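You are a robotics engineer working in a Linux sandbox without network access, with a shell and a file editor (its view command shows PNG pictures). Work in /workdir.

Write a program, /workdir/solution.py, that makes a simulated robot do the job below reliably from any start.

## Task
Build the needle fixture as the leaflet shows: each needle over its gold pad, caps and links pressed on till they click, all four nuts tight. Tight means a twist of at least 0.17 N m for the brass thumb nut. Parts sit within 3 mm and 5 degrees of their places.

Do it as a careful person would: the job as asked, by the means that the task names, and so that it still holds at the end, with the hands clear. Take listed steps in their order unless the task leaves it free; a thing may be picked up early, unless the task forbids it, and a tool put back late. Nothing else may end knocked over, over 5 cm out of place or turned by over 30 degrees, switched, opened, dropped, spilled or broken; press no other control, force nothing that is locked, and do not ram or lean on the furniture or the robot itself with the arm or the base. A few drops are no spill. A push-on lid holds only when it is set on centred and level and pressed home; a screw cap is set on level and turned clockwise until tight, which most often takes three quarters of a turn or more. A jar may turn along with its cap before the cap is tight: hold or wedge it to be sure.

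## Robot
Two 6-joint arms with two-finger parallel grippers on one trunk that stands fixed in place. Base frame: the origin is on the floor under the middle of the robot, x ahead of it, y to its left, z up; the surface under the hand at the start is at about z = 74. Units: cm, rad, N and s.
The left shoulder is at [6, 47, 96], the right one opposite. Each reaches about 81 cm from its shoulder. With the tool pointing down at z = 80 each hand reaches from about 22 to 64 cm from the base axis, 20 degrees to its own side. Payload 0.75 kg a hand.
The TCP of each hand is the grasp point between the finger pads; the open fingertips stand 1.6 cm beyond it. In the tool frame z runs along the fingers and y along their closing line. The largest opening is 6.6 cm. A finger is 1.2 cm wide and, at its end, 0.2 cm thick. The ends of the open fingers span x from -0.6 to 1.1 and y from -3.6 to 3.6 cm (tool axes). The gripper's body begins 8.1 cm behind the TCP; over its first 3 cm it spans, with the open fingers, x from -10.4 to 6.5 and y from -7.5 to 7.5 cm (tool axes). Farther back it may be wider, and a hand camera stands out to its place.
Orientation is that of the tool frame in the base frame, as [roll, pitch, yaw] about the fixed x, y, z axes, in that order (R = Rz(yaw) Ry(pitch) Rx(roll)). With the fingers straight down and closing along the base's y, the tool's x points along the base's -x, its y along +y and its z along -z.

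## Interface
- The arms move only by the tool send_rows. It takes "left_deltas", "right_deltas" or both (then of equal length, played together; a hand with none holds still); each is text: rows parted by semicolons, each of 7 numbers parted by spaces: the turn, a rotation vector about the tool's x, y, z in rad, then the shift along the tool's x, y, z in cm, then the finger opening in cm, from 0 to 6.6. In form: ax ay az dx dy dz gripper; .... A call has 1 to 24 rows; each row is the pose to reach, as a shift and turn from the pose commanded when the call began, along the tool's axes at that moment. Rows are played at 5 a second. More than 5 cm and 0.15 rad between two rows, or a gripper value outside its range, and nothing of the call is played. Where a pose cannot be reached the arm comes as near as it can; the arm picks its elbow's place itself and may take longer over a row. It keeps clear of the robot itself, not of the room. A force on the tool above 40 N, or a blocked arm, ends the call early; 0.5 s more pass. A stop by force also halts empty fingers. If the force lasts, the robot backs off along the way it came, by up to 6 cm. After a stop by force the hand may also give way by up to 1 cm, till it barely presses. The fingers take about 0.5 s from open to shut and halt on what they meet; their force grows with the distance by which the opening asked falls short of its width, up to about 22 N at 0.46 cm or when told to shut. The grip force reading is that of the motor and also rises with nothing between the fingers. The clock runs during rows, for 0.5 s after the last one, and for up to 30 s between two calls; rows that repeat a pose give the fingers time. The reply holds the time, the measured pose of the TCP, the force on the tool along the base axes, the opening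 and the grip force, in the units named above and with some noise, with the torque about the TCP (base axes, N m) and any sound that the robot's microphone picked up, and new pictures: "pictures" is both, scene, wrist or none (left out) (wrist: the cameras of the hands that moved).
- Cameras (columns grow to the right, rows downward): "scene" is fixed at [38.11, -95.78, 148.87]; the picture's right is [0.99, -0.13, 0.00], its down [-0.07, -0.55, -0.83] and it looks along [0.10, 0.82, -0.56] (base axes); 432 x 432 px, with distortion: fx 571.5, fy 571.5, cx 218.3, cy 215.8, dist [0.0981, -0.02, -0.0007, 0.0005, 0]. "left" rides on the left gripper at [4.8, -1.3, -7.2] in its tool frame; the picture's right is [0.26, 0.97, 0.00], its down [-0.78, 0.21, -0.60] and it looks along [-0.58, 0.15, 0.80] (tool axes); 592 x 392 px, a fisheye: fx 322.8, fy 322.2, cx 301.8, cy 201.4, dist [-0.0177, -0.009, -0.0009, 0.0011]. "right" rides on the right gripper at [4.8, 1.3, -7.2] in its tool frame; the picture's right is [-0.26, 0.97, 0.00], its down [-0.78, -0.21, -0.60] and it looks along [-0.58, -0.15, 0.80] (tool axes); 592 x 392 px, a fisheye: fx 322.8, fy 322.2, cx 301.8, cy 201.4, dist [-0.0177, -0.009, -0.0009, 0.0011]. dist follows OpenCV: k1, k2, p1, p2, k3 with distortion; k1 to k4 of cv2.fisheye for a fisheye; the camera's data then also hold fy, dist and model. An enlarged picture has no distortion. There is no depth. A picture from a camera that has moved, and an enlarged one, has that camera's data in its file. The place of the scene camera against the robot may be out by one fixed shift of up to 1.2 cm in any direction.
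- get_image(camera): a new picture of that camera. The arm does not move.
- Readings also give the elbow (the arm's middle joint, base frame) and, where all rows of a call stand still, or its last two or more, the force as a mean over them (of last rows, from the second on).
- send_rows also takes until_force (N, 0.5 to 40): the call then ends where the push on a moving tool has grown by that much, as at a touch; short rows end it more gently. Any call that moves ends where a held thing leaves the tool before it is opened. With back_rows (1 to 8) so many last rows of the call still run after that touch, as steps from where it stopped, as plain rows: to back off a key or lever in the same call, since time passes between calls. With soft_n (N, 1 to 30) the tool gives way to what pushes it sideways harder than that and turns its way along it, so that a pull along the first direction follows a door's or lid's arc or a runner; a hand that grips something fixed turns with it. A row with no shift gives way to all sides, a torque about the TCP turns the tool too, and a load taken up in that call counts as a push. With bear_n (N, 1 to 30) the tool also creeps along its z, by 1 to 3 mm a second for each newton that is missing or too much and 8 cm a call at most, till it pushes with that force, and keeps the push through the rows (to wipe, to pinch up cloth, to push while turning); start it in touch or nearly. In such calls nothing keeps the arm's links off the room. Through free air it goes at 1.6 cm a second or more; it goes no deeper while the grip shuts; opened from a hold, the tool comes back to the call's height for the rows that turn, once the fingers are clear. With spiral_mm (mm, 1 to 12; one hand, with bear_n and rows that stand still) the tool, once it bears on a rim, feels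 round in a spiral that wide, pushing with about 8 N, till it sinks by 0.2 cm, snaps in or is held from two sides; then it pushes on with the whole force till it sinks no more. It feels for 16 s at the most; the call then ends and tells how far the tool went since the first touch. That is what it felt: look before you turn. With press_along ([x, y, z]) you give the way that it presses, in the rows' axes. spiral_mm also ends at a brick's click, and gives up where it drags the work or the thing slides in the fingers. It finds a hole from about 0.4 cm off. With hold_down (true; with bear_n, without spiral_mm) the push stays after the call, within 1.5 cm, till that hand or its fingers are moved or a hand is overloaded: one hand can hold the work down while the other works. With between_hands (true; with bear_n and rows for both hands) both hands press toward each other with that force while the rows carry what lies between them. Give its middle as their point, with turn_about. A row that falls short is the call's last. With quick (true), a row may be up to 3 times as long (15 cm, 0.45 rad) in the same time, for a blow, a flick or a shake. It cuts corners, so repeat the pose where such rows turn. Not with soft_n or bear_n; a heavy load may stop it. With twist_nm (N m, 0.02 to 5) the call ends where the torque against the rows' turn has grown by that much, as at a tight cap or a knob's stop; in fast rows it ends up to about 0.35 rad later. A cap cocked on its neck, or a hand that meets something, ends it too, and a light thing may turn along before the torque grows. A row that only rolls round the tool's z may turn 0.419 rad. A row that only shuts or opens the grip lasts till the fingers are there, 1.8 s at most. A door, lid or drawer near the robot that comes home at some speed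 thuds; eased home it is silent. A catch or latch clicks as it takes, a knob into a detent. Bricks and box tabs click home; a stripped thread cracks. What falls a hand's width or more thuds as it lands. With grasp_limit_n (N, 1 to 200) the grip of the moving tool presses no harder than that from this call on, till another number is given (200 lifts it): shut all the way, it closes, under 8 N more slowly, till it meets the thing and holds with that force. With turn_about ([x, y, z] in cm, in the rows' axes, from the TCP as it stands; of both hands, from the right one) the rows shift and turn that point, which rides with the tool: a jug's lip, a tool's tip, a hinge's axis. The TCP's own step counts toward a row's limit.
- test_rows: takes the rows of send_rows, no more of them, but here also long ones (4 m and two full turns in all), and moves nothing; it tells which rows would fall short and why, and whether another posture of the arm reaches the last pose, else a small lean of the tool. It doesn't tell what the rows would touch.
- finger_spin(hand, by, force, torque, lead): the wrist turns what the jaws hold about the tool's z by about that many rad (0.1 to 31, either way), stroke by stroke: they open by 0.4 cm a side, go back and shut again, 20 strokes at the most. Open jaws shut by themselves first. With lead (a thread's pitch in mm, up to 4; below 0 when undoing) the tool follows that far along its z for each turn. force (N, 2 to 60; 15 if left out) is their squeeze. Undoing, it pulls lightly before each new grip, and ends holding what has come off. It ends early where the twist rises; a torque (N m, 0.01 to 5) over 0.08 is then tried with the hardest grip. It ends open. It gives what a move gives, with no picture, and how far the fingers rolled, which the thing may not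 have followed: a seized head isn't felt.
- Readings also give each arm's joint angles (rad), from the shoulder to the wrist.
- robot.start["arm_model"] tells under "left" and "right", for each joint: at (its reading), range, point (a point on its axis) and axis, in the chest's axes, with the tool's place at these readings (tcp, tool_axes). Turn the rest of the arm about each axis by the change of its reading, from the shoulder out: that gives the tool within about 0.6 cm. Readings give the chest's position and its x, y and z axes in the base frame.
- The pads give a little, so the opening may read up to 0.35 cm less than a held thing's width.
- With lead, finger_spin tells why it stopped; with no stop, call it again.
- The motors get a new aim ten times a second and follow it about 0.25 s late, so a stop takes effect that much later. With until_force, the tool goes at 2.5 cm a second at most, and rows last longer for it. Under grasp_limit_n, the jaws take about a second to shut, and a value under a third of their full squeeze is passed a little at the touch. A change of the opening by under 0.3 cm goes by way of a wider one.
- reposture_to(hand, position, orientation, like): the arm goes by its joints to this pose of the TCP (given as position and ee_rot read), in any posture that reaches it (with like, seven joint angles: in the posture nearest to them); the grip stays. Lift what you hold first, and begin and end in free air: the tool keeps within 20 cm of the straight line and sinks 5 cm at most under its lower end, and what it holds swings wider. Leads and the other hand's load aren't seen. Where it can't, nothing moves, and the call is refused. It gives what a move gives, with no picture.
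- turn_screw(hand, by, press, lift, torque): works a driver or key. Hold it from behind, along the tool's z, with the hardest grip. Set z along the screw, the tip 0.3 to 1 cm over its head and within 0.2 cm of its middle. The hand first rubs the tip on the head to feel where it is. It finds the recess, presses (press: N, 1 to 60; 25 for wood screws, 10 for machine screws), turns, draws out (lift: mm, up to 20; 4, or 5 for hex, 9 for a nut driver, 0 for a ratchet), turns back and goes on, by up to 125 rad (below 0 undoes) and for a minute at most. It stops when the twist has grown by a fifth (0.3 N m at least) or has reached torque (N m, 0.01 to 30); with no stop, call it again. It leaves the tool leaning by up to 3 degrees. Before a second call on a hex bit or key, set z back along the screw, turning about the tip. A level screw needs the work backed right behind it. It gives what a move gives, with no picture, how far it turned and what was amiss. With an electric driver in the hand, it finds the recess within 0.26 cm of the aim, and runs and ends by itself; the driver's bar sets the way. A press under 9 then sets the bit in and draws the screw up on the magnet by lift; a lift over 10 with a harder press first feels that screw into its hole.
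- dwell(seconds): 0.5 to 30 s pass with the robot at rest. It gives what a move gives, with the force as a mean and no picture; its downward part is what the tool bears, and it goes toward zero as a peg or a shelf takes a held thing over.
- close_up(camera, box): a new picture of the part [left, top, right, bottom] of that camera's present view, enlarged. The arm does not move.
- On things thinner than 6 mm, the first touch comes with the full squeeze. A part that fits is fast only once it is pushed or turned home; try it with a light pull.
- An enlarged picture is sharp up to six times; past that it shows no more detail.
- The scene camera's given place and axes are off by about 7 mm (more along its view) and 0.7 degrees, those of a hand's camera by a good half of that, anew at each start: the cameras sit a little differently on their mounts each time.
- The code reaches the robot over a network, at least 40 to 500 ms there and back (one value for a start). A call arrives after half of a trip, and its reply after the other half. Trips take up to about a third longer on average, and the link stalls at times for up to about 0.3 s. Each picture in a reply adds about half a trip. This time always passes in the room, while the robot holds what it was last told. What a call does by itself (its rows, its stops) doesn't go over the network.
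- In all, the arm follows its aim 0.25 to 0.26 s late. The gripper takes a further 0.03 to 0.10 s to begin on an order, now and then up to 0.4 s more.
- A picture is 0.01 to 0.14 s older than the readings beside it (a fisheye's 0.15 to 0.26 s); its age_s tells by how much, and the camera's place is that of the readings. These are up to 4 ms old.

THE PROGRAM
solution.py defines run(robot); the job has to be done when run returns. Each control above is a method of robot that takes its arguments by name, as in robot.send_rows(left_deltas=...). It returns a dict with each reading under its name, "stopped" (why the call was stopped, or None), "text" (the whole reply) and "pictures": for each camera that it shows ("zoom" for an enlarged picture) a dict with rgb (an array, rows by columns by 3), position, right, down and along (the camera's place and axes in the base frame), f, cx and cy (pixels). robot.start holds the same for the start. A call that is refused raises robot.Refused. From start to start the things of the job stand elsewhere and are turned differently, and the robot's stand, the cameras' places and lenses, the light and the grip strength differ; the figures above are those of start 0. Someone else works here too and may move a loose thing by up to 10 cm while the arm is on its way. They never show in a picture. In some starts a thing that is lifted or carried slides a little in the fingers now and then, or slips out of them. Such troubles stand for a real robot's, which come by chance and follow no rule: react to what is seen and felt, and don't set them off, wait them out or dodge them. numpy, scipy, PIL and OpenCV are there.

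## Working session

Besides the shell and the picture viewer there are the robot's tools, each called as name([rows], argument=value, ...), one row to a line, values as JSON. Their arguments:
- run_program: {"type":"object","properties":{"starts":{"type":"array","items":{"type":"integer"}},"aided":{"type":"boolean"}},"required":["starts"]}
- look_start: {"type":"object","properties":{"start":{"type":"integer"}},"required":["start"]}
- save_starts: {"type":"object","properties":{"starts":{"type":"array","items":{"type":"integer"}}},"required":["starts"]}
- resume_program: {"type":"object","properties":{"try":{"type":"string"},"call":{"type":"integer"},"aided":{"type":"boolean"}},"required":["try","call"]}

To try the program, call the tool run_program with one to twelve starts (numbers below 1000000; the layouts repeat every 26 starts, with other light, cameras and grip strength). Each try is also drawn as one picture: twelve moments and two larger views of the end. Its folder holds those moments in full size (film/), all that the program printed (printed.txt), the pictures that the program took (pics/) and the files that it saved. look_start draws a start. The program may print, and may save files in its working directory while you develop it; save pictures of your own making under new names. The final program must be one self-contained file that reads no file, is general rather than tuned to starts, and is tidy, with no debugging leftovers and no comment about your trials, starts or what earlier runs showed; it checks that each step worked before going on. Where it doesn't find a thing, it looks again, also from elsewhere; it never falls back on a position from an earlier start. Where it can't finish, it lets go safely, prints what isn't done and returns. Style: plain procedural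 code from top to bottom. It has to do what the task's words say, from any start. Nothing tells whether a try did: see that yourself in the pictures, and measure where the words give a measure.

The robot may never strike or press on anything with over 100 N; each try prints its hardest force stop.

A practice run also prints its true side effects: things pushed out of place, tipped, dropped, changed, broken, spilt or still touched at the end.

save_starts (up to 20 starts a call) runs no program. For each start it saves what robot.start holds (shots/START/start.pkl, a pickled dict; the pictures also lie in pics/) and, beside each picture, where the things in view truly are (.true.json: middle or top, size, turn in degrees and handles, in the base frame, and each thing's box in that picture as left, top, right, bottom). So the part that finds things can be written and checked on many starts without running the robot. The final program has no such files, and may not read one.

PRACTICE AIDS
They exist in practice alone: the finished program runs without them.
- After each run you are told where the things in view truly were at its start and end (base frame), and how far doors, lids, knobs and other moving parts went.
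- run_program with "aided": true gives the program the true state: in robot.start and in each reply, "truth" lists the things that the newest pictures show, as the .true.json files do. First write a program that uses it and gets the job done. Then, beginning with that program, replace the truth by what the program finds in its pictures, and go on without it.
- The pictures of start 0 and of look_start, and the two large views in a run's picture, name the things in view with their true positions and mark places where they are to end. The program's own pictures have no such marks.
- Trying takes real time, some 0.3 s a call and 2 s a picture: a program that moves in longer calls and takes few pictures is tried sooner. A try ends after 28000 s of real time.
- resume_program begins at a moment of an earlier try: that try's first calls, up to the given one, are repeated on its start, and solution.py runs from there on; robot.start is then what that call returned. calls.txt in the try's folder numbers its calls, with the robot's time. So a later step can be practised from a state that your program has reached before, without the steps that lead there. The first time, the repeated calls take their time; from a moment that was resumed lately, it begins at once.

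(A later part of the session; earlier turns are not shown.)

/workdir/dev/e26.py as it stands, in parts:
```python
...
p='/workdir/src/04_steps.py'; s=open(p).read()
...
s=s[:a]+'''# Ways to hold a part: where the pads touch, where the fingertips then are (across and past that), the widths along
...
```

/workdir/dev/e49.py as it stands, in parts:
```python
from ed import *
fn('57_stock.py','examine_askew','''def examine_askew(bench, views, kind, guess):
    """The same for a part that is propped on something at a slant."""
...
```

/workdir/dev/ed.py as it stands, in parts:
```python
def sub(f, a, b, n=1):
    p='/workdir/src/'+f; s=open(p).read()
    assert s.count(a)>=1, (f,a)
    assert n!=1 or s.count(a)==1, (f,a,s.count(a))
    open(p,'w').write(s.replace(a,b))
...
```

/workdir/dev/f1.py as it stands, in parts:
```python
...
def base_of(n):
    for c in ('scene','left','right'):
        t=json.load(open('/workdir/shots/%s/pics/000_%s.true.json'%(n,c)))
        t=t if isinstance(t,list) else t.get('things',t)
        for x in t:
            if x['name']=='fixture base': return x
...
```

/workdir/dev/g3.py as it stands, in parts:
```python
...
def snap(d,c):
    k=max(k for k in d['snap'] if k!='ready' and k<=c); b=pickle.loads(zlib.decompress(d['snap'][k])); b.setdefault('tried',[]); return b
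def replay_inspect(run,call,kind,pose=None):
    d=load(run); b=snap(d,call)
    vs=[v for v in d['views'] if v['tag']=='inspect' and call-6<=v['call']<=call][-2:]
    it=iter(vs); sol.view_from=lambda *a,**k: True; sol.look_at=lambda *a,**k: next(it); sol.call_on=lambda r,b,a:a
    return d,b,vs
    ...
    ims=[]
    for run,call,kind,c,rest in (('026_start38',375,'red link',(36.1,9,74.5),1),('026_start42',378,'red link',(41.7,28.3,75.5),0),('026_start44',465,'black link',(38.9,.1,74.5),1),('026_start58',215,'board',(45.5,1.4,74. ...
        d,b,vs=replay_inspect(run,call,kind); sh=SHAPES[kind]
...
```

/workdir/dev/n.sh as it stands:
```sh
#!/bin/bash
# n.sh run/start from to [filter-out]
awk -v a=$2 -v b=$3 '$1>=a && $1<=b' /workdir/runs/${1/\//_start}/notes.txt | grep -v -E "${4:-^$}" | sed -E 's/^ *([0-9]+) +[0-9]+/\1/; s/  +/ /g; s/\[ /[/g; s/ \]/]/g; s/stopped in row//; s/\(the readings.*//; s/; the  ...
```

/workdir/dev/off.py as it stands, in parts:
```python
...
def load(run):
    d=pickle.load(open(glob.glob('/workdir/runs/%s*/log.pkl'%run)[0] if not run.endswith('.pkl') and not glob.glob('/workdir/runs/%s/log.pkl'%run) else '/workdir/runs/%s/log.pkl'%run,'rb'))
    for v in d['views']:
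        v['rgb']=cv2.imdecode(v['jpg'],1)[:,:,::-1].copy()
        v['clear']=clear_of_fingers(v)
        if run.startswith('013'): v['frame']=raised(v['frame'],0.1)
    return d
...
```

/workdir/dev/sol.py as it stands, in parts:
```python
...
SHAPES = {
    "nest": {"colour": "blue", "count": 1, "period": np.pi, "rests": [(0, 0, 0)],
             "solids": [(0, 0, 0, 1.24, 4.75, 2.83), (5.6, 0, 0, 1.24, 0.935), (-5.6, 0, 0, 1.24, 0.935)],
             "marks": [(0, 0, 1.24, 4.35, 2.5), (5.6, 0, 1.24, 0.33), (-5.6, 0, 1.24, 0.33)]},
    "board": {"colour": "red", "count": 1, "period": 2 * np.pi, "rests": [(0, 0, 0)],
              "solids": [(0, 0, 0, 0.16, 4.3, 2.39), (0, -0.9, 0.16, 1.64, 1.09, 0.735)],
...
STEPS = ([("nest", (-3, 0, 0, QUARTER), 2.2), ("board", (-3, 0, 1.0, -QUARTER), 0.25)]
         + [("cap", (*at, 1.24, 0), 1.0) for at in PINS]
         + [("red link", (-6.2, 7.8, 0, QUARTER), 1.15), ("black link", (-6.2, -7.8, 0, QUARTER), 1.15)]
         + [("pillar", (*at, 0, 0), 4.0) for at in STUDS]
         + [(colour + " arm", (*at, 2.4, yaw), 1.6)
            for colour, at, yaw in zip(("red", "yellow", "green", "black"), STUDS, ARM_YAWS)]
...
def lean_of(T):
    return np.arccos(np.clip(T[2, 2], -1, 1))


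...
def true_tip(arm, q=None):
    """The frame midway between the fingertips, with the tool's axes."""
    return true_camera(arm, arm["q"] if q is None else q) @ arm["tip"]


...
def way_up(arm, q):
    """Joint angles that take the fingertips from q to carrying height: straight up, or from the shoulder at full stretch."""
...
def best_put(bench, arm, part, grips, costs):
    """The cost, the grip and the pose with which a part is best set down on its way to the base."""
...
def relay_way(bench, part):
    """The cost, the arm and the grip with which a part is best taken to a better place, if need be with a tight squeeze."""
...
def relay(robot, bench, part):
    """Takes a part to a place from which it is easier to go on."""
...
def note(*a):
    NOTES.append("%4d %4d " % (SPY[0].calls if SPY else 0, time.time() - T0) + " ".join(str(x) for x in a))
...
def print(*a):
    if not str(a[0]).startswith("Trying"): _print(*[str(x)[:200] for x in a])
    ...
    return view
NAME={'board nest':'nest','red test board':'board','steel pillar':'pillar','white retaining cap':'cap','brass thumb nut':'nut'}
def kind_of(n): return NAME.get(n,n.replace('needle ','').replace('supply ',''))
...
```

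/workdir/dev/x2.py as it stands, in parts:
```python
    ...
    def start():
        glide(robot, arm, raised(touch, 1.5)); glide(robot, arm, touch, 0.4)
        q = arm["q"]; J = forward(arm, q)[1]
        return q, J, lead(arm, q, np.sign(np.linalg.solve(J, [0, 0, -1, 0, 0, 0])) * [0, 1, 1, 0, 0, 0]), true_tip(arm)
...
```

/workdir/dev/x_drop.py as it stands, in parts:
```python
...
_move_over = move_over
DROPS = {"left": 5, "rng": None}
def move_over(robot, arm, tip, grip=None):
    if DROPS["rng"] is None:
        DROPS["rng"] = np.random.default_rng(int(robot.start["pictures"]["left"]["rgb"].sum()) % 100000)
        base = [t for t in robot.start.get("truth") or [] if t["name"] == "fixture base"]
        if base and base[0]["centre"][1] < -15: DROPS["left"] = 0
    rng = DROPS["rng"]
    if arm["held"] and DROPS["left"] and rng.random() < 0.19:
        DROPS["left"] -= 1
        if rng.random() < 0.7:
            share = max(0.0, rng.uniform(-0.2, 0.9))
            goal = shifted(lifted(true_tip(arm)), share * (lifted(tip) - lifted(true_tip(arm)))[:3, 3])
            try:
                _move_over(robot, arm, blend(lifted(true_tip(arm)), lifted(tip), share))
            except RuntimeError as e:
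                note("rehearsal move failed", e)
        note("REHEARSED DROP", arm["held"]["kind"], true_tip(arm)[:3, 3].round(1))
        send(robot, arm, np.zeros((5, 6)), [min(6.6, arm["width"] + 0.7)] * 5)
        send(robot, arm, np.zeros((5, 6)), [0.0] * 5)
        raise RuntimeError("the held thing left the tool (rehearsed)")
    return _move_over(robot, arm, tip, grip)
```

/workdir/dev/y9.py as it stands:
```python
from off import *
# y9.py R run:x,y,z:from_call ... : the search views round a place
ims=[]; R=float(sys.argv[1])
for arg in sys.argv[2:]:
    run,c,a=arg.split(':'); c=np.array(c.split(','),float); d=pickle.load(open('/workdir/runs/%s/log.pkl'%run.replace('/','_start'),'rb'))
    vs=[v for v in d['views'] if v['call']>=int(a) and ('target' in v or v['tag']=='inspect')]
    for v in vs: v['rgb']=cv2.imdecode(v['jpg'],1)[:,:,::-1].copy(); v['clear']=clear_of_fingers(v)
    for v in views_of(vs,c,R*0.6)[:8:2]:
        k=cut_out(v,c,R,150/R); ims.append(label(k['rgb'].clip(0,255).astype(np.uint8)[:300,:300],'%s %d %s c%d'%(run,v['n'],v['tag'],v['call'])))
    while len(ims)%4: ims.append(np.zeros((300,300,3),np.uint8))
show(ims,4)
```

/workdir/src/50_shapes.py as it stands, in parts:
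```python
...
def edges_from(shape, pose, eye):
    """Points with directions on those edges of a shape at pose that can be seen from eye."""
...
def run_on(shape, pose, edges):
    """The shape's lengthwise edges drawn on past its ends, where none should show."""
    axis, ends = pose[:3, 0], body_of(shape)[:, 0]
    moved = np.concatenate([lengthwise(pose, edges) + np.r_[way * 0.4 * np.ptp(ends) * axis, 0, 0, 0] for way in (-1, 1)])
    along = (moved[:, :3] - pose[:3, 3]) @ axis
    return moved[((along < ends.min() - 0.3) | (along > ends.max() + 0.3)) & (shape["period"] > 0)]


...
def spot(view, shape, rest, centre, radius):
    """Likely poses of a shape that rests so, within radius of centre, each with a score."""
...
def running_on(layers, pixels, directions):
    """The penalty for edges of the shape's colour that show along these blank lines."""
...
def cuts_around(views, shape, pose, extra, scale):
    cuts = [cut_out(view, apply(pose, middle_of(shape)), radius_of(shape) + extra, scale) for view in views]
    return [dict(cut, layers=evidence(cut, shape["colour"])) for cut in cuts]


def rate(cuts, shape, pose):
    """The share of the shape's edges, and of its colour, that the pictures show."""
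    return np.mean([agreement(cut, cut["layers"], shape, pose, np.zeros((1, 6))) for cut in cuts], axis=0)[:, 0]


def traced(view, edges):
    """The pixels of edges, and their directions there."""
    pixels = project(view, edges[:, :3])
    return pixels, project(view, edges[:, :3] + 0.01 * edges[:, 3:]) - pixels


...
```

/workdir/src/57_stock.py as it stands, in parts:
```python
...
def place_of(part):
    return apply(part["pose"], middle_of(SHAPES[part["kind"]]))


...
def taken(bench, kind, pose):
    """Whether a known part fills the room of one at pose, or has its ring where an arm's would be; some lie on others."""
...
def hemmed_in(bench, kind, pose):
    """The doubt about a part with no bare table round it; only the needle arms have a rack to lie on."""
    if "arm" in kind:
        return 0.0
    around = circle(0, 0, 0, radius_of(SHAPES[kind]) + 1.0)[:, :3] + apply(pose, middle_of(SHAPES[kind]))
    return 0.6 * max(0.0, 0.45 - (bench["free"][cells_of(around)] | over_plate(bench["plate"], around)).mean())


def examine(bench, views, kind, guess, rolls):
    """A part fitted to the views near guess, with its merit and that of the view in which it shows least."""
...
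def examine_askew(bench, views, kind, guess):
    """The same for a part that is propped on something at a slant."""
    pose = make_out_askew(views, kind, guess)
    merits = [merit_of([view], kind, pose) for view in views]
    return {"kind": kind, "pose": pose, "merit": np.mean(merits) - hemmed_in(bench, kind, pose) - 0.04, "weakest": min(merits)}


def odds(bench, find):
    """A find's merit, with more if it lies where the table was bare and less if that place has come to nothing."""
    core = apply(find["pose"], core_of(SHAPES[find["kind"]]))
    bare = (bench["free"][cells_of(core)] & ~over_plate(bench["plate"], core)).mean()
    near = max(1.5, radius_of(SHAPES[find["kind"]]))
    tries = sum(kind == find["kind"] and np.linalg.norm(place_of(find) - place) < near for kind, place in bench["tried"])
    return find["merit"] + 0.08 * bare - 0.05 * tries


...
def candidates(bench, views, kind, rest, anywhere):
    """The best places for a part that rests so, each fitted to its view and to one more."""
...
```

View /workdir/pics/m.png

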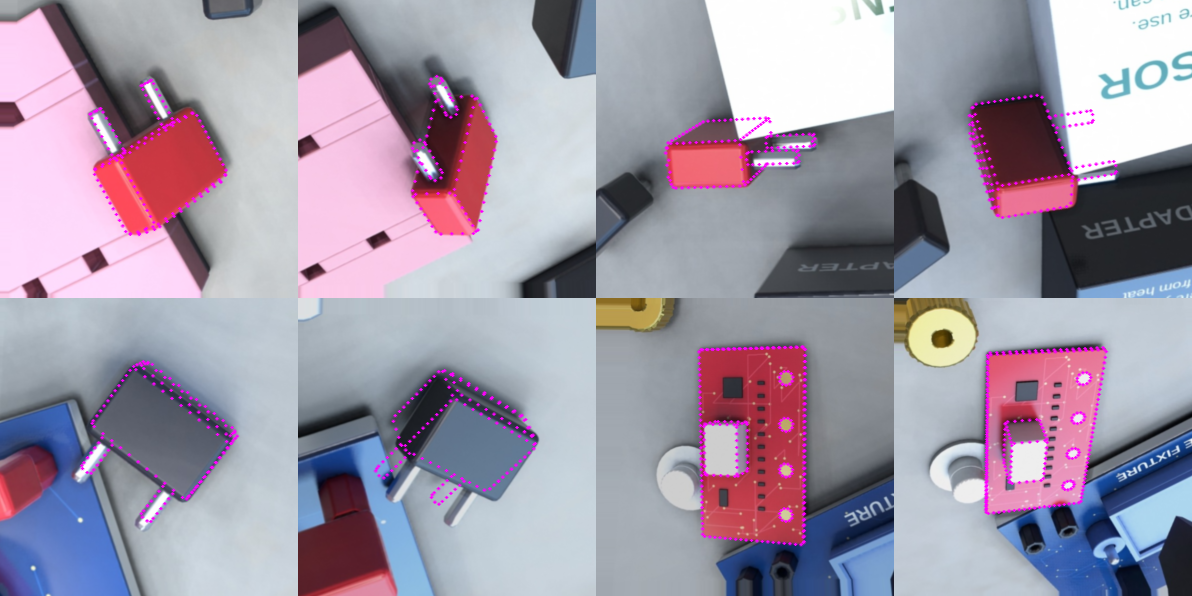

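```bash
cd /workdir/dev; cat > g4.py <<'E'
from g3 import *
for run,call,kind,c,rest in (('026_start42',378,'red link',(41.7,28.3,75.5),3),('026_start44',465,'black link',(38.9,.1,74.5),1)):
    d,b,vs=replay_inspect(run,call,kind); sh=SHAPES[kind]
    sp=sorted(spot(vs[0],sh,sh['rests'][rest],np.array(c),1.5),key=lambda s:-s[0]); print(sp[0][0])
    f=examine(b,vs,kind,sp[0][1],1)
    for f in [f]+[examine_askew(b,vs,kind,f['pose']) for _ in range(3)]:
        pose=f['pose']; cuts=cuts_around(vs,sh,pose,1.6,30)
        print(run,round(f['merit'],2),pose[2,:3].round(2),place_of(f).round(2),'hem',round(hemmed_in(b,kind,pose),2),[rate([c],sh,pose).round(2) for c in cuts],[round(running_on(c['layers'],*traced(c,run_on(sh,pose,edges_from(sh,pose,c['frame'][:3,3])))),2) for c in cuts])
E
python3 g4.py
```

```text
0.3751610619964777
026_start42 0.42 [-1. -0.  0.] [41.67 27.17 75.46] hem 0.0 [array([0.19, 0.61]), array([0.56, 1.  ])] [np.float64(0.08), np.float64(0.06)]
026_start42 0.33 [-1.    0.01 -0.01] [41.74 27.2  75.42] hem 0.0 [array([0.28, 0.63]), array([0.56, 1.  ])] [np.float64(0.06), np.float64(0.04)]
026_start42 0.22 [-1.   -0.05  0.05] [41.95 27.28 75.27] hem 0.0 [array([0.26, 0.77]), array([0.55, 1.  ])] [np.float64(0.11), np.float64(0.17)]
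026_start42 0.33 [-1.    0.01 -0.01] [41.73 27.2  75.43] hem 0.0 [array([0.28, 0.63]), array([0.56, 1.  ])] [np.float64(0.05), np.float64(0.04)]
0.5715646743774414
026_start44 0.53 [ 0.  1. -0.] [38.9   0.12 74.53] hem 0.0 [array([0.62, 1.  ]), array([0.29, 1.  ])] [np.float64(0.0), np.float64(0.0)]
026_start44 0.48 [ 0.03  0.94 -0.33] [39.04  0.04 74.95] hem 0.0 [array([0.44, 1.  ]), array([0.6, 1. ])] [np.float64(0.0), np.float64(0.0)]
026_start44 0.43 [ 0.38  0.85 -0.36] [38.98  0.25 75.43] hem 0.0 [array([0.59, 1.  ]), array([0.52, 1.  ])] [np.float64(0.0), np.float64(0.17)]
026_start44 0.43 [ 0.39  0.86 -0.34] [38.98  0.25 75.43] hem 0.0 [array([0.59, 1.  ]), array([0.52, 1.  ])] [np.float64(0.0), np.float64(0.18)]
```

```bash
cd /workdir/dev; W=130 ./n.sh 026/42 621 1119 "settle|sink|dots|blotch|direct|relay cost" | head -60; python3 y9.py 9 026/42:35,-2,74.5:887 026/58:52.6,8.6,76.5:227 026/65:33,-23,74.5:191
```

```text
621 REHEARSED DROP red link [35.6 -2.6 83.7]
623 TROUBLE the held thing left the tool (rehearsed) 
624 search red link 2
643 inspect red link 0.33 -> 0.22 odds 0.30 [36.1 -1.9 75.5] lean 0
647 inspect red link 0.32 -> 0.24 odds 0.32 [36.1 -1.9 75.5] lean 0
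647 search red link 4
675 inspect red link 0.41 -> 0.22 odds 0.24 [37.5 -3.1 74.5] lean 90
679 inspect red link 0.33 -> 0.26 odds 0.34 [36. -1.9 75.5] lean 0
679 search red link 14
731 inspect red link 0.35 -> 0.24 odds 0.32 [36.1 -1.9 75.5] lean 0
731 search red link 2
747 inspect red link 0.35 -> 0.23 odds 0.31 [36.1 -1.9 75.5] lean 0
747 search red link 4
775 inspect red link 0.33 -> 0.28 odds 0.36 [36.1 -1.9 75.5] lean 0
775 search red link 14
827 inspect red link 0.33 -> 0.26 odds 0.34 [35.7 -2.8 75.5] lean 0
827 search red link 14
879 inspect red link 0.31 -> 0.24 odds 0.32 [36. -1.9 75.5] lean 0
879 doubtful 0.31 [36.1 -1.9 75.5]
879 take red link right [36.1 -1.9 75.5] lean 0 x 0.0 w 2.98 span 2.98 cost 1.0
881 seen #365 0.44 [-0.51 -0.78 -0.] [-0. 0. -4.9]
884 at grip [0.1 0.09 0.07]
885 shut 3.00 of 2.98
886 REHEARSED DROP red link [35.5 -2.7 78.1]
888 TROUBLE the held thing left the tool (rehearsed) 
889 search red link 2
898 search red link 4
923 inspect red link 0.40 -> 0.30 odds 0.33 [35.7 -2.8 75.5] lean 0
923 search red link 14
971 search red link 2
980 search red link 4
1002 inspect red link 0.36 -> 0.13 odds 0.19 [36. 15.2 74.5] lean 90
1009 inspect red link 0.39 -> 0.25 odds 0.27 [37.4 -4.2 75.5] lean 0
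1009 search red link 14
1064 inspect red link 0.35 -> -0.19 odds -0.16 [35. 16.8 75.5] lean 0
1068 inspect red link 0.34 -> 0.30 odds 0.32 [35. 18.9 75.5] lean 0
1068 search red link 14
1119 STOPPED Traceback (most recent call last):
```

View /workdir/pics/m.png

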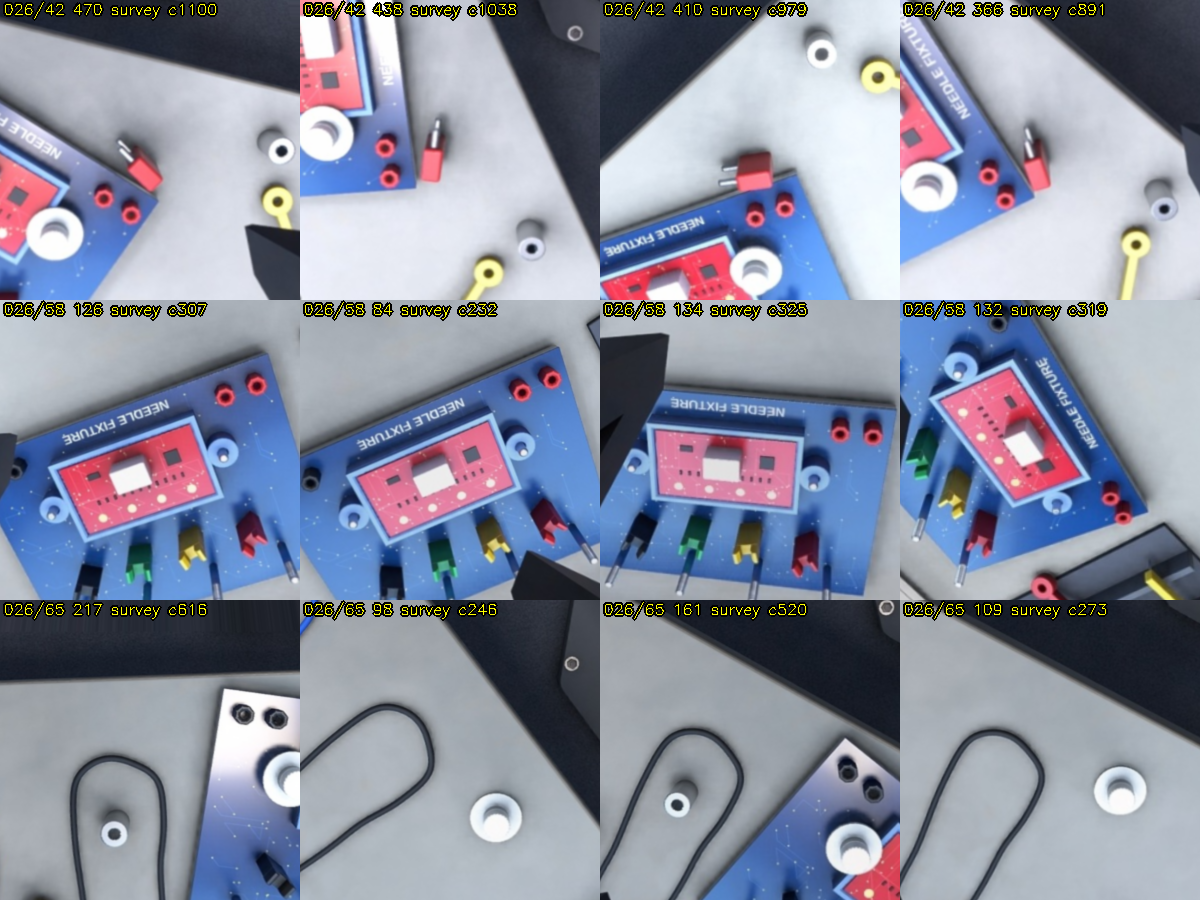

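```bash
cd /workdir/dev; cat > g5.py <<'E'
from g3 import *
for run,c0,c1,kind in (('026_start42',364,378,'red link'),('026_start42',624,643,'red link'),('026_start42',889,898,'red link'),('026_start58',227,240,'board'),('026_start38',364,375,'red link')):
    d=load(run); b=snap(d,c0); b['parts']=[p for p in b['parts'] if p['kind']!=kind]
    vs=[v for v in d['views'] if 'target' in v and c0<=v['call']<=c1][:2]
    print(run,c0,len(vs))
    for rest in SHAPES[kind]['rests']:
        fs=sorted(candidates(b,vs,kind,rest,True),key=lambda f:-f['merit'])[:2]
        print('  ',np.round(rest,1),[(round(f['merit'],2),round(odds(b,f),2),place_of(f).round(1).tolist(),taken(b,kind,f['pose'])) for f in fs])
        if fs and rest==SHAPES[kind]['rests'][-1]:
            iv=[v for v in d['views'] if v['tag']=='inspect' and c0<=v['call']<=c1+40][:2]
            if iv:
                f=examine(b,iv,kind,fs[0]['pose'],1); pose=f['pose']; sh=SHAPES[kind]; cuts=cuts_around(iv,sh,pose,1.6,30)
                print('     close',round(f['merit'],2),[rate([c],sh,pose).round(2) for c in cuts],[round(running_on(c['layers'],*traced(c,run_on(sh,pose,edges_from(sh,pose,c['frame'][:3,3])))),2) for c in cuts])
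E
python3 g5.py | sed 's/np.float64//g'
```

```text
026_start42 364 2
   [0 0 0] [((0.35), (0.43), [41.9, 28.2, 75.5], False), ((0.27), (0.35), [41.8, 18.6, 75.5], False)]
   [1.6 0.  0. ] []
   [3.1 0.  0. ] [((0.32), (0.4), [42.2, 28.6, 75.5], False)]
   [0.  1.6 0. ] [((0.3), (0.38), [41.7, 27.3, 75.4], False)]
     close 0.42 [array([0.18, 0.61]), array([0.56, 1.  ])] [(0.09), (0.06)]
026_start42 624 2
   [0 0 0] [((0.32), (0.4), [35.5, -2.6, 75.5], False), ((0.18), (0.2), [37.5, -3.8, 74.8], False)]
   [1.6 0.  0. ] [((0.25), (0.31), [36.1, -3.3, 74.5], False)]
   [3.1 0.  0. ] []
   [0.  1.6 0. ] [((0.42), (0.5), [35.6, -2.8, 75.5], False), ((0.08), (0.08), [38.7, -5.0, 75.0], False)]
     close 0.57 [array([0.6 , 0.94]), array([0.48, 0.78])] [(0.0), (0.07)]
026_start42 889 2
   [0 0 0] [((0.32), (0.35), [35.5, -2.8, 75.5], False), ((0.29), (0.32), [35.6, -2.8, 75.5], False)]
   [1.6 0.  0. ] [((0.23), (0.23), [36.2, -3.4, 74.5], False), ((0.13), (0.13), [41.1, -9.3, 75.1], True)]
   [3.1 0.  0. ] []
   [0.  1.6 0. ] [((0.44), (0.47), [35.5, -2.9, 75.4], False), ((0.17), (0.17), [39.3, -3.2, 75.0], False)]
     close 0.56 [array([0.6 , 0.94]), array([0.45, 0.75])] [(0.0), (0.06)]
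026_start58 227 2
   [0 0 0] [((0.88), (0.88), [54.3, 7.0, 76.8], False)]
026_start38 364 2
   [0 0 0] [((0.27), (0.33), [36.2, 9.6, 75.5], False), ((0.26), (0.3), [37.1, 8.5, 75.5], False)]
   [1.6 0.  0. ] [((0.32), (0.38), [36.3, 9.1, 74.5], False), ((0.17), (0.17), [33.2, 7.3, 74.5], False)]
   [3.1 0.  0. ] []
   [0.  1.6 0. ] [((0.22), (0.25), [36.1, 8.7, 75.5], False)]
     close 0.31 [array([0.42, 1.  ]), array([0.09, 0.75])] [(0.0), (0.15)]
```

```bash
cd /workdir/dev; cat > e50.py <<'E'
from ed import *
sub('57_stock.py','''    return find["merit"] + 0.08 * bare - 0.05 * tries''','''    drab = SHAPES[find["kind"]]["colour"] in ("black", "steel", "white")
    return find["merit"] + (0.08 if drab else 0.15) * bare - 0.05 * tries''')
E
python3 e50.py; python3 - <<'E'
import json
out=[]
for n in range(20):
    for c in ('scene','left','right'):
        t=json.load(open('/workdir/shots/%s/pics/000_%s.true.json'%(n,c))); t=t if isinstance(t,list) else t.get('things',t)
        x=[x['centre'][:2] for x in t if x['name']=='board nest']
        if x: out.append(x[0]); break
s=open('x_drop.py').read()
s=s.replace('''        base = [t for t in robot.start.get("truth") or [] if t["name"] == "fixture base"]
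        if base and base[0]["centre"][1] < -15: DROPS["left"] = 0
''','''        nest = [t["centre"][:2] for t in robot.start.get("truth") or [] if t["name"] == "board nest"]
        if not nest or np.linalg.norm(np.array(KNOWN) - nest[0], axis=1).min() > 0.15: DROPS["left"] = DROPS["flip"] = 0
        note("rehearsals", DROPS["left"])
''').replace('DROPS = {"left": 5, "rng": None}','DROPS = {"left": 4, "rng": None, "flip": 2}\nKNOWN = %s'%out).replace('0.19','0.15')
s+='''_fit_next = fit_next
def fit_next(robot, bench):
    global ways_down
    kind = STEPS[len(bench["fitted"])][0]
    parts = [p for p in bench["parts"] if p["kind"] == kind]
    if kind in ("yellow arm", "green arm", "black arm") and DROPS["flip"] and DROPS.get("flipped") != kind and parts:
        keep, ways_down = ways_down, lambda kind: [((np.pi, -1.3, 0), (np.pi, 0, 0), 0)]
        try:
            DROPS["flipped"] = kind
            if relay_way(bench, parts[0])[2] is not None:
                DROPS["flip"] -= 1
                note("REHEARSED FLIP", kind)
                relay(robot, bench, parts[0])
                return
        finally:
            ways_down = keep
    _fit_next(robot, bench)
'''
open('x_drop.py','w').write(s); print(len(out))
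E
./build.sh; cat mock.py | head -50; cat > g6.py <<'E'
from g3 import *
d=load('026_start41')
for c in (662,693):
    b=snap(d,c); b['missed']=[]
    p=[p for p in b['parts'] if p['kind']=='yellow arm'][0]
    for _ in range(2):
        t=time.time(); cost,arm,grip=relay_way(b,p); r=best_put(b,arm,p,np.array([grip]),np.zeros(1))
        print(c,round(cost,1),arm['side'],grip['touch'],grip['cost'],'pick lean %.0f'%np.degrees(np.pi-lean_of(p['pose']@grip['frame'])),r[2][:3,3].round(1),r[2][2,:3].round(2),'put lean %.0f'%np.degrees(np.pi-lean_of(r[2]@grip['frame'])),'%.0fs'%(time.time()-t))
d=load('026_start60'); b=snap(d,239); p=[p for p in b['parts'] if p['kind']=='nest'][0]; cost,arm,grip=relay_way(b,p); print(cost,arm['side'],grip['touch'])
d=load('026_start44'); b=snap(d,477); arm=b['arms'][1]; print([true_tip(arm,q)[:3,3].round(1) for q in way_up(arm,arm['q'])])
E
python3 g6.py
```

```text
20
2624 solution.py
from off import *
import sol
class Refused(Exception): pass
class Mock:
    Refused=Refused
    def __init__(s,b):
        s.b=b; s.arms={a['side']:a for a in b['arms']}; s.q={k:a['q'].copy() for k,a in s.arms.items()}
        s.aim={k:forward(a,a['q'])[0] for k,a in s.arms.items()}; s.w={k:6.6 for k in s.q}; s.stop={k:0 for k in s.q}; s.t=0; s.strokes=0; s.start=s.reply(); s.low=99
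    def reply(s,stopped=None):
        r=dict(stopped=stopped,text='a snap' ,pictures={})
        for k,a in s.arms.items():
            T=forward(a,s.q[k])[0]
            r.update({k+'_position':T[:3,3],k+'_ee_rot':Rotation.from_matrix(T[:3,:3]).as_euler('xyz'),k+'_joint angles':np.insert(s.q[k],2,0),k+'_grip_width':s.w[k],k+'_contact_force':[0,0,0],k+'_moment':[0,0,0]})
        return r
    def go(s,k,T):
        a=s.arms[k]; q=read_joints(a,T,s.q[k]); q=read_joints(a,T,q); q=np.clip(s.q[k],2*q-lead(a,q,1),2*q-lead(a,q,-1))
        c=np.clip(q,a['range'][:,0],a['range'][:,1])
        if abs(c-q).max()>0.01: print('      RANGE',k,(q-c).round(2),TAG[0])
        s.q[k]=c
    def send_rows(s,pictures=None,twist_nm=None,**k):
        (name,text),=k.items(); k=name.split('_')[0]
        rows=np.array([[float(x) for x in r.split()] for r in text.split(';')]); assert 1<=len(rows)<=24,len(rows)
        prev=np.eye(4); s.t+=0.2*len(rows)+0.8
        for r in rows:
            T=frame(r[3:6],rot(r[:3])); d=frame_step(inv(prev)@T); prev=T
            roll=abs(d[3:5]).max()<1e-3 and abs(d[:3]).max()<1e-3
            if np.linalg.norm(d[:3])>5 or np.linalg.norm(d[3:])>(0.419 if roll else 0.15) or not 0<=r[6]<=6.6: print('      REFUSED',d,r[6],TAG[0]); raise Refused('row')
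        for r in rows:
            T=s.aim[k]@frame(r[3:6],rot(r[:3])); s.go(k,T); s.w[k]=max(r[6],s.stop[k])
        s.aim[k]=T
        if twist_nm:
            s.strokes+=1
            if s.strokes%8 in (7,0): return s.reply('torque')
        return s.reply()
    def reposture_to(s,hand,position,orientation,like):
        s.q[hand]=np.array(like)[JOINTS]; s.aim[hand]=frame(position,Rotation.from_euler('xyz',orientation).as_matrix()); s.go(hand,s.aim[hand]); s.t+=2
        return s.reply()
    def pic(s,k):
        a=s.arms[k]; T=forward(a,s.q[k])[0]@a['mount']; s.t+=2.2
        return dict(a['lens'],rgb=np.zeros((392,592,3),np.uint8),position=T[:3,3],right=T[:3,0],down=T[:3,1],along=T[:3,2])
    def get_image(s,camera): return dict(s.reply(),pictures={camera:s.pic(camera)})
    def close_up(s,camera,box):
        assert 0<=box[0]<box[2]<=592 and 0<=box[1]<box[3]<=392,box
        return dict(s.reply(),pictures={'zoom':s.pic(camera)})
def mock_run(b):
    for a in b['arms']: a.update(reach=upright_reach(a,b['plate'][:3,3]),grip=6.6,width=6.6); a['aim']=forward(a,a['q'])[0]; a.setdefault('table',np.zeros(3))
    b.update({'base lost':False,'placed':None,'refits':0,'lost':[]}); b['front edge']=np.argmax(b['free'].sum(axis=1) > 30 / CELL) + int(1.5 / CELL)
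    m=Mock(b); robot=Spy(m); SPY[:]=[robot]; BENCH[:]=[b]; NOTES.clear()
    sol.sight_plate=lambda view,plate,rough=False: dict(frame=inv(plate)@view['frame'],count=50)
    sol.make_out=lambda views,kind,guesses,*a,**k: guesses[0]
662 47.4 left [4.5  0.   0.44] 20.0 pick lean 43 [35.  -1.1 74.8] [0.96 0.   0.27] put lean 63 3s
662 46.3 left [4.5  0.   0.44] 20.0 pick lean 43 [35.7 -2.1 74.8] [0.96 0.   0.27] put lean 63 2s
693 115.4 right [2.   0.   0.44] 7.0 pick lean 0 [ 47.4 -28.1  74.9] [ 0.  0. -1.] put lean 0 2s
693 114.5 right [2.   0.   0.44] 7.0 pick lean 9 [ 45.9 -28.2  74.9] [ 0.  0. -1.] put lean 9 2sTraceback (most recent call last):
  File "/workdir/dev/g6.py", line 9, in <module>
    d=load('026_start60'); b=snap(d,239); p=[p for p in b['parts'] if p['kind']=='nest'][0]; cost,arm,grip=relay_way(b,p); print(cost,arm['side'],grip['touch'])
                                            ~~~~~~~~~~~~~~~~~~~~~~~~~~~~~~~~~~~~~~~~~~~~^^^
IndexError: list index out of range
```

```bash
cd /workdir; ls; ls runs | tail -15; wc -l src/*; cat dev/build.sh; cat dev/x_drop.py
```

```text
__pycache__
dev
pics
runs
shots
solution.py
src
start0
025_start45
025_start59
025_start69
026_start29
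026_start38
026_start41
026_start42
026_start44
026_start54
026_start58
026_start60
026_start61
026_start65
026_start71
026_start95
    63 src/00_head.py
    40 src/03_parts.py
    59 src/04_steps.py
    19 src/05_dots.py
    86 src/10_geom.py
   191 src/20_arm.py
   138 src/30_camera.py
   170 src/40_calibrate.py
   160 src/45_start.py
   392 src/50_shapes.py
    94 src/55_map.py
   205 src/57_stock.py
   238 src/60_plan.py
   188 src/70_carry.py
   259 src/75_fit.py
   142 src/80_drag.py
    99 src/90_run.py
  2543 total
#!/bin/bash
# usage: build.sh [final | dev files]
cd /workdir
cat src/*.py dev/hook.py > dev/sol.py
if [ "$1" = final ]; then cat src/*.py | grep -v '#D$' > solution.py; else cat src/*.py dev/hook.py $(for f in "$@"; do echo dev/$f; done) > solution.py; fi
python3 -m py_compile solution.py && python3 -m pyflakes solution.py 2>/dev/null; wc -l solution.py

# practice only: lets go of a carried part now and then, to rehearse finding it and standing it up again
_move_over = move_over
DROPS = {"left": 4, "rng": None, "flip": 2}
KNOWN = [[40.9, 4.7], [40.9, 13.8], [44.4, -7.3], [41.1, -0.6], [41.5, 3.7], [37.3, 5.7], [38.0, 14.4], [41.9, -1.2], [41.5, 3.7], [39.5, 15.7], [41.4, 3.6], [41.5, 8.7], [42.7, -8.4], [41.5, 13.7], [41.5, 3.7], [41.5, 3.7], [41.6, 1.5], [32.7, -38.2], [36.8, 2.3], [41.5, 3.7]]
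def move_over(robot, arm, tip, grip=None):
    if DROPS["rng"] is None:
        DROPS["rng"] = np.random.default_rng(int(robot.start["pictures"]["left"]["rgb"].sum()) % 100000)
        nest = [t["centre"][:2] for t in robot.start.get("truth") or [] if t["name"] == "board nest"]
        if not nest or np.linalg.norm(np.array(KNOWN) - nest[0], axis=1).min() > 0.15: DROPS["left"] = DROPS["flip"] = 0
        note("rehearsals", DROPS["left"])
    rng = DROPS["rng"]
    if arm["held"] and DROPS["left"] and rng.random() < 0.15:
        DROPS["left"] -= 1
        if rng.random() < 0.7:
            share = max(0.0, rng.uniform(-0.2, 0.9))
            goal = shifted(lifted(true_tip(arm)), share * (lifted(tip) - lifted(true_tip(arm)))[:3, 3])
            try:
                _move_over(robot, arm, blend(lifted(true_tip(arm)), lifted(tip), share))
            except RuntimeError as e:
                note("rehearsal move failed", e)
        note("REHEARSED DROP", arm["held"]["kind"], true_tip(arm)[:3, 3].round(1))
        send(robot, arm, np.zeros((5, 6)), [min(6.6, arm["width"] + 0.7)] * 5)
        send(robot, arm, np.zeros((5, 6)), [0.0] * 5)
        raise RuntimeError("the held thing left the tool (rehearsed)")
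    return _move_over(robot, arm, tip, grip)
_fit_next = fit_next
def fit_next(robot, bench):
    global ways_down
    kind = STEPS[len(bench["fitted"])][0]
    parts = [p for p in bench["parts"] if p["kind"] == kind]
    if kind in ("yellow arm", "green arm", "black arm") and DROPS["flip"] and DROPS.get("flipped") != kind and parts:
        keep, ways_down = ways_down, lambda kind: [((np.pi, -1.3, 0), (np.pi, 0, 0), 0)]
        try:
            DROPS["flipped"] = kind
            if relay_way(bench, parts[0])[2] is not None:
                DROPS["flip"] -= 1
                note("REHEARSED FLIP", kind)
                relay(robot, bench, parts[0])
                return
        finally:
            ways_down = keep
    _fit_next(robot, bench)
```

```bash
cd /workdir/dev; cat g6.py; (timeout 250 python3 mock.py 7 2>&1 | tail -8)
```

```text
from g3 import *
d=load('026_start41')
for c in (662,693):
    b=snap(d,c); b['missed']=[]
    p=[p for p in b['parts'] if p['kind']=='yellow arm'][0]
    for _ in range(2):
        t=time.time(); cost,arm,grip=relay_way(b,p); r=best_put(b,arm,p,np.array([grip]),np.zeros(1))
        print(c,round(cost,1),arm['side'],grip['touch'],grip['cost'],'pick lean %.0f'%np.degrees(np.pi-lean_of(p['pose']@grip['frame'])),r[2][:3,3].round(1),r[2][2,:3].round(2),'put lean %.0f'%np.degrees(np.pi-lean_of(r[2]@grip['frame'])),'%.0fs'%(time.time()-t))
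d=load('026_start60'); b=snap(d,239); p=[p for p in b['parts'] if p['kind']=='nest'][0]; cost,arm,grip=relay_way(b,p); print(cost,arm['side'],grip['touch'])
d=load('026_start44'); b=snap(d,477); arm=b['arms'][1]; print([true_tip(arm,q)[:3,3].round(1) for q in way_up(arm,arm['q'])])
== 7
   search green arm
   search green arm
fitted 18 sim time 1382 calls 575
cpu 124
```

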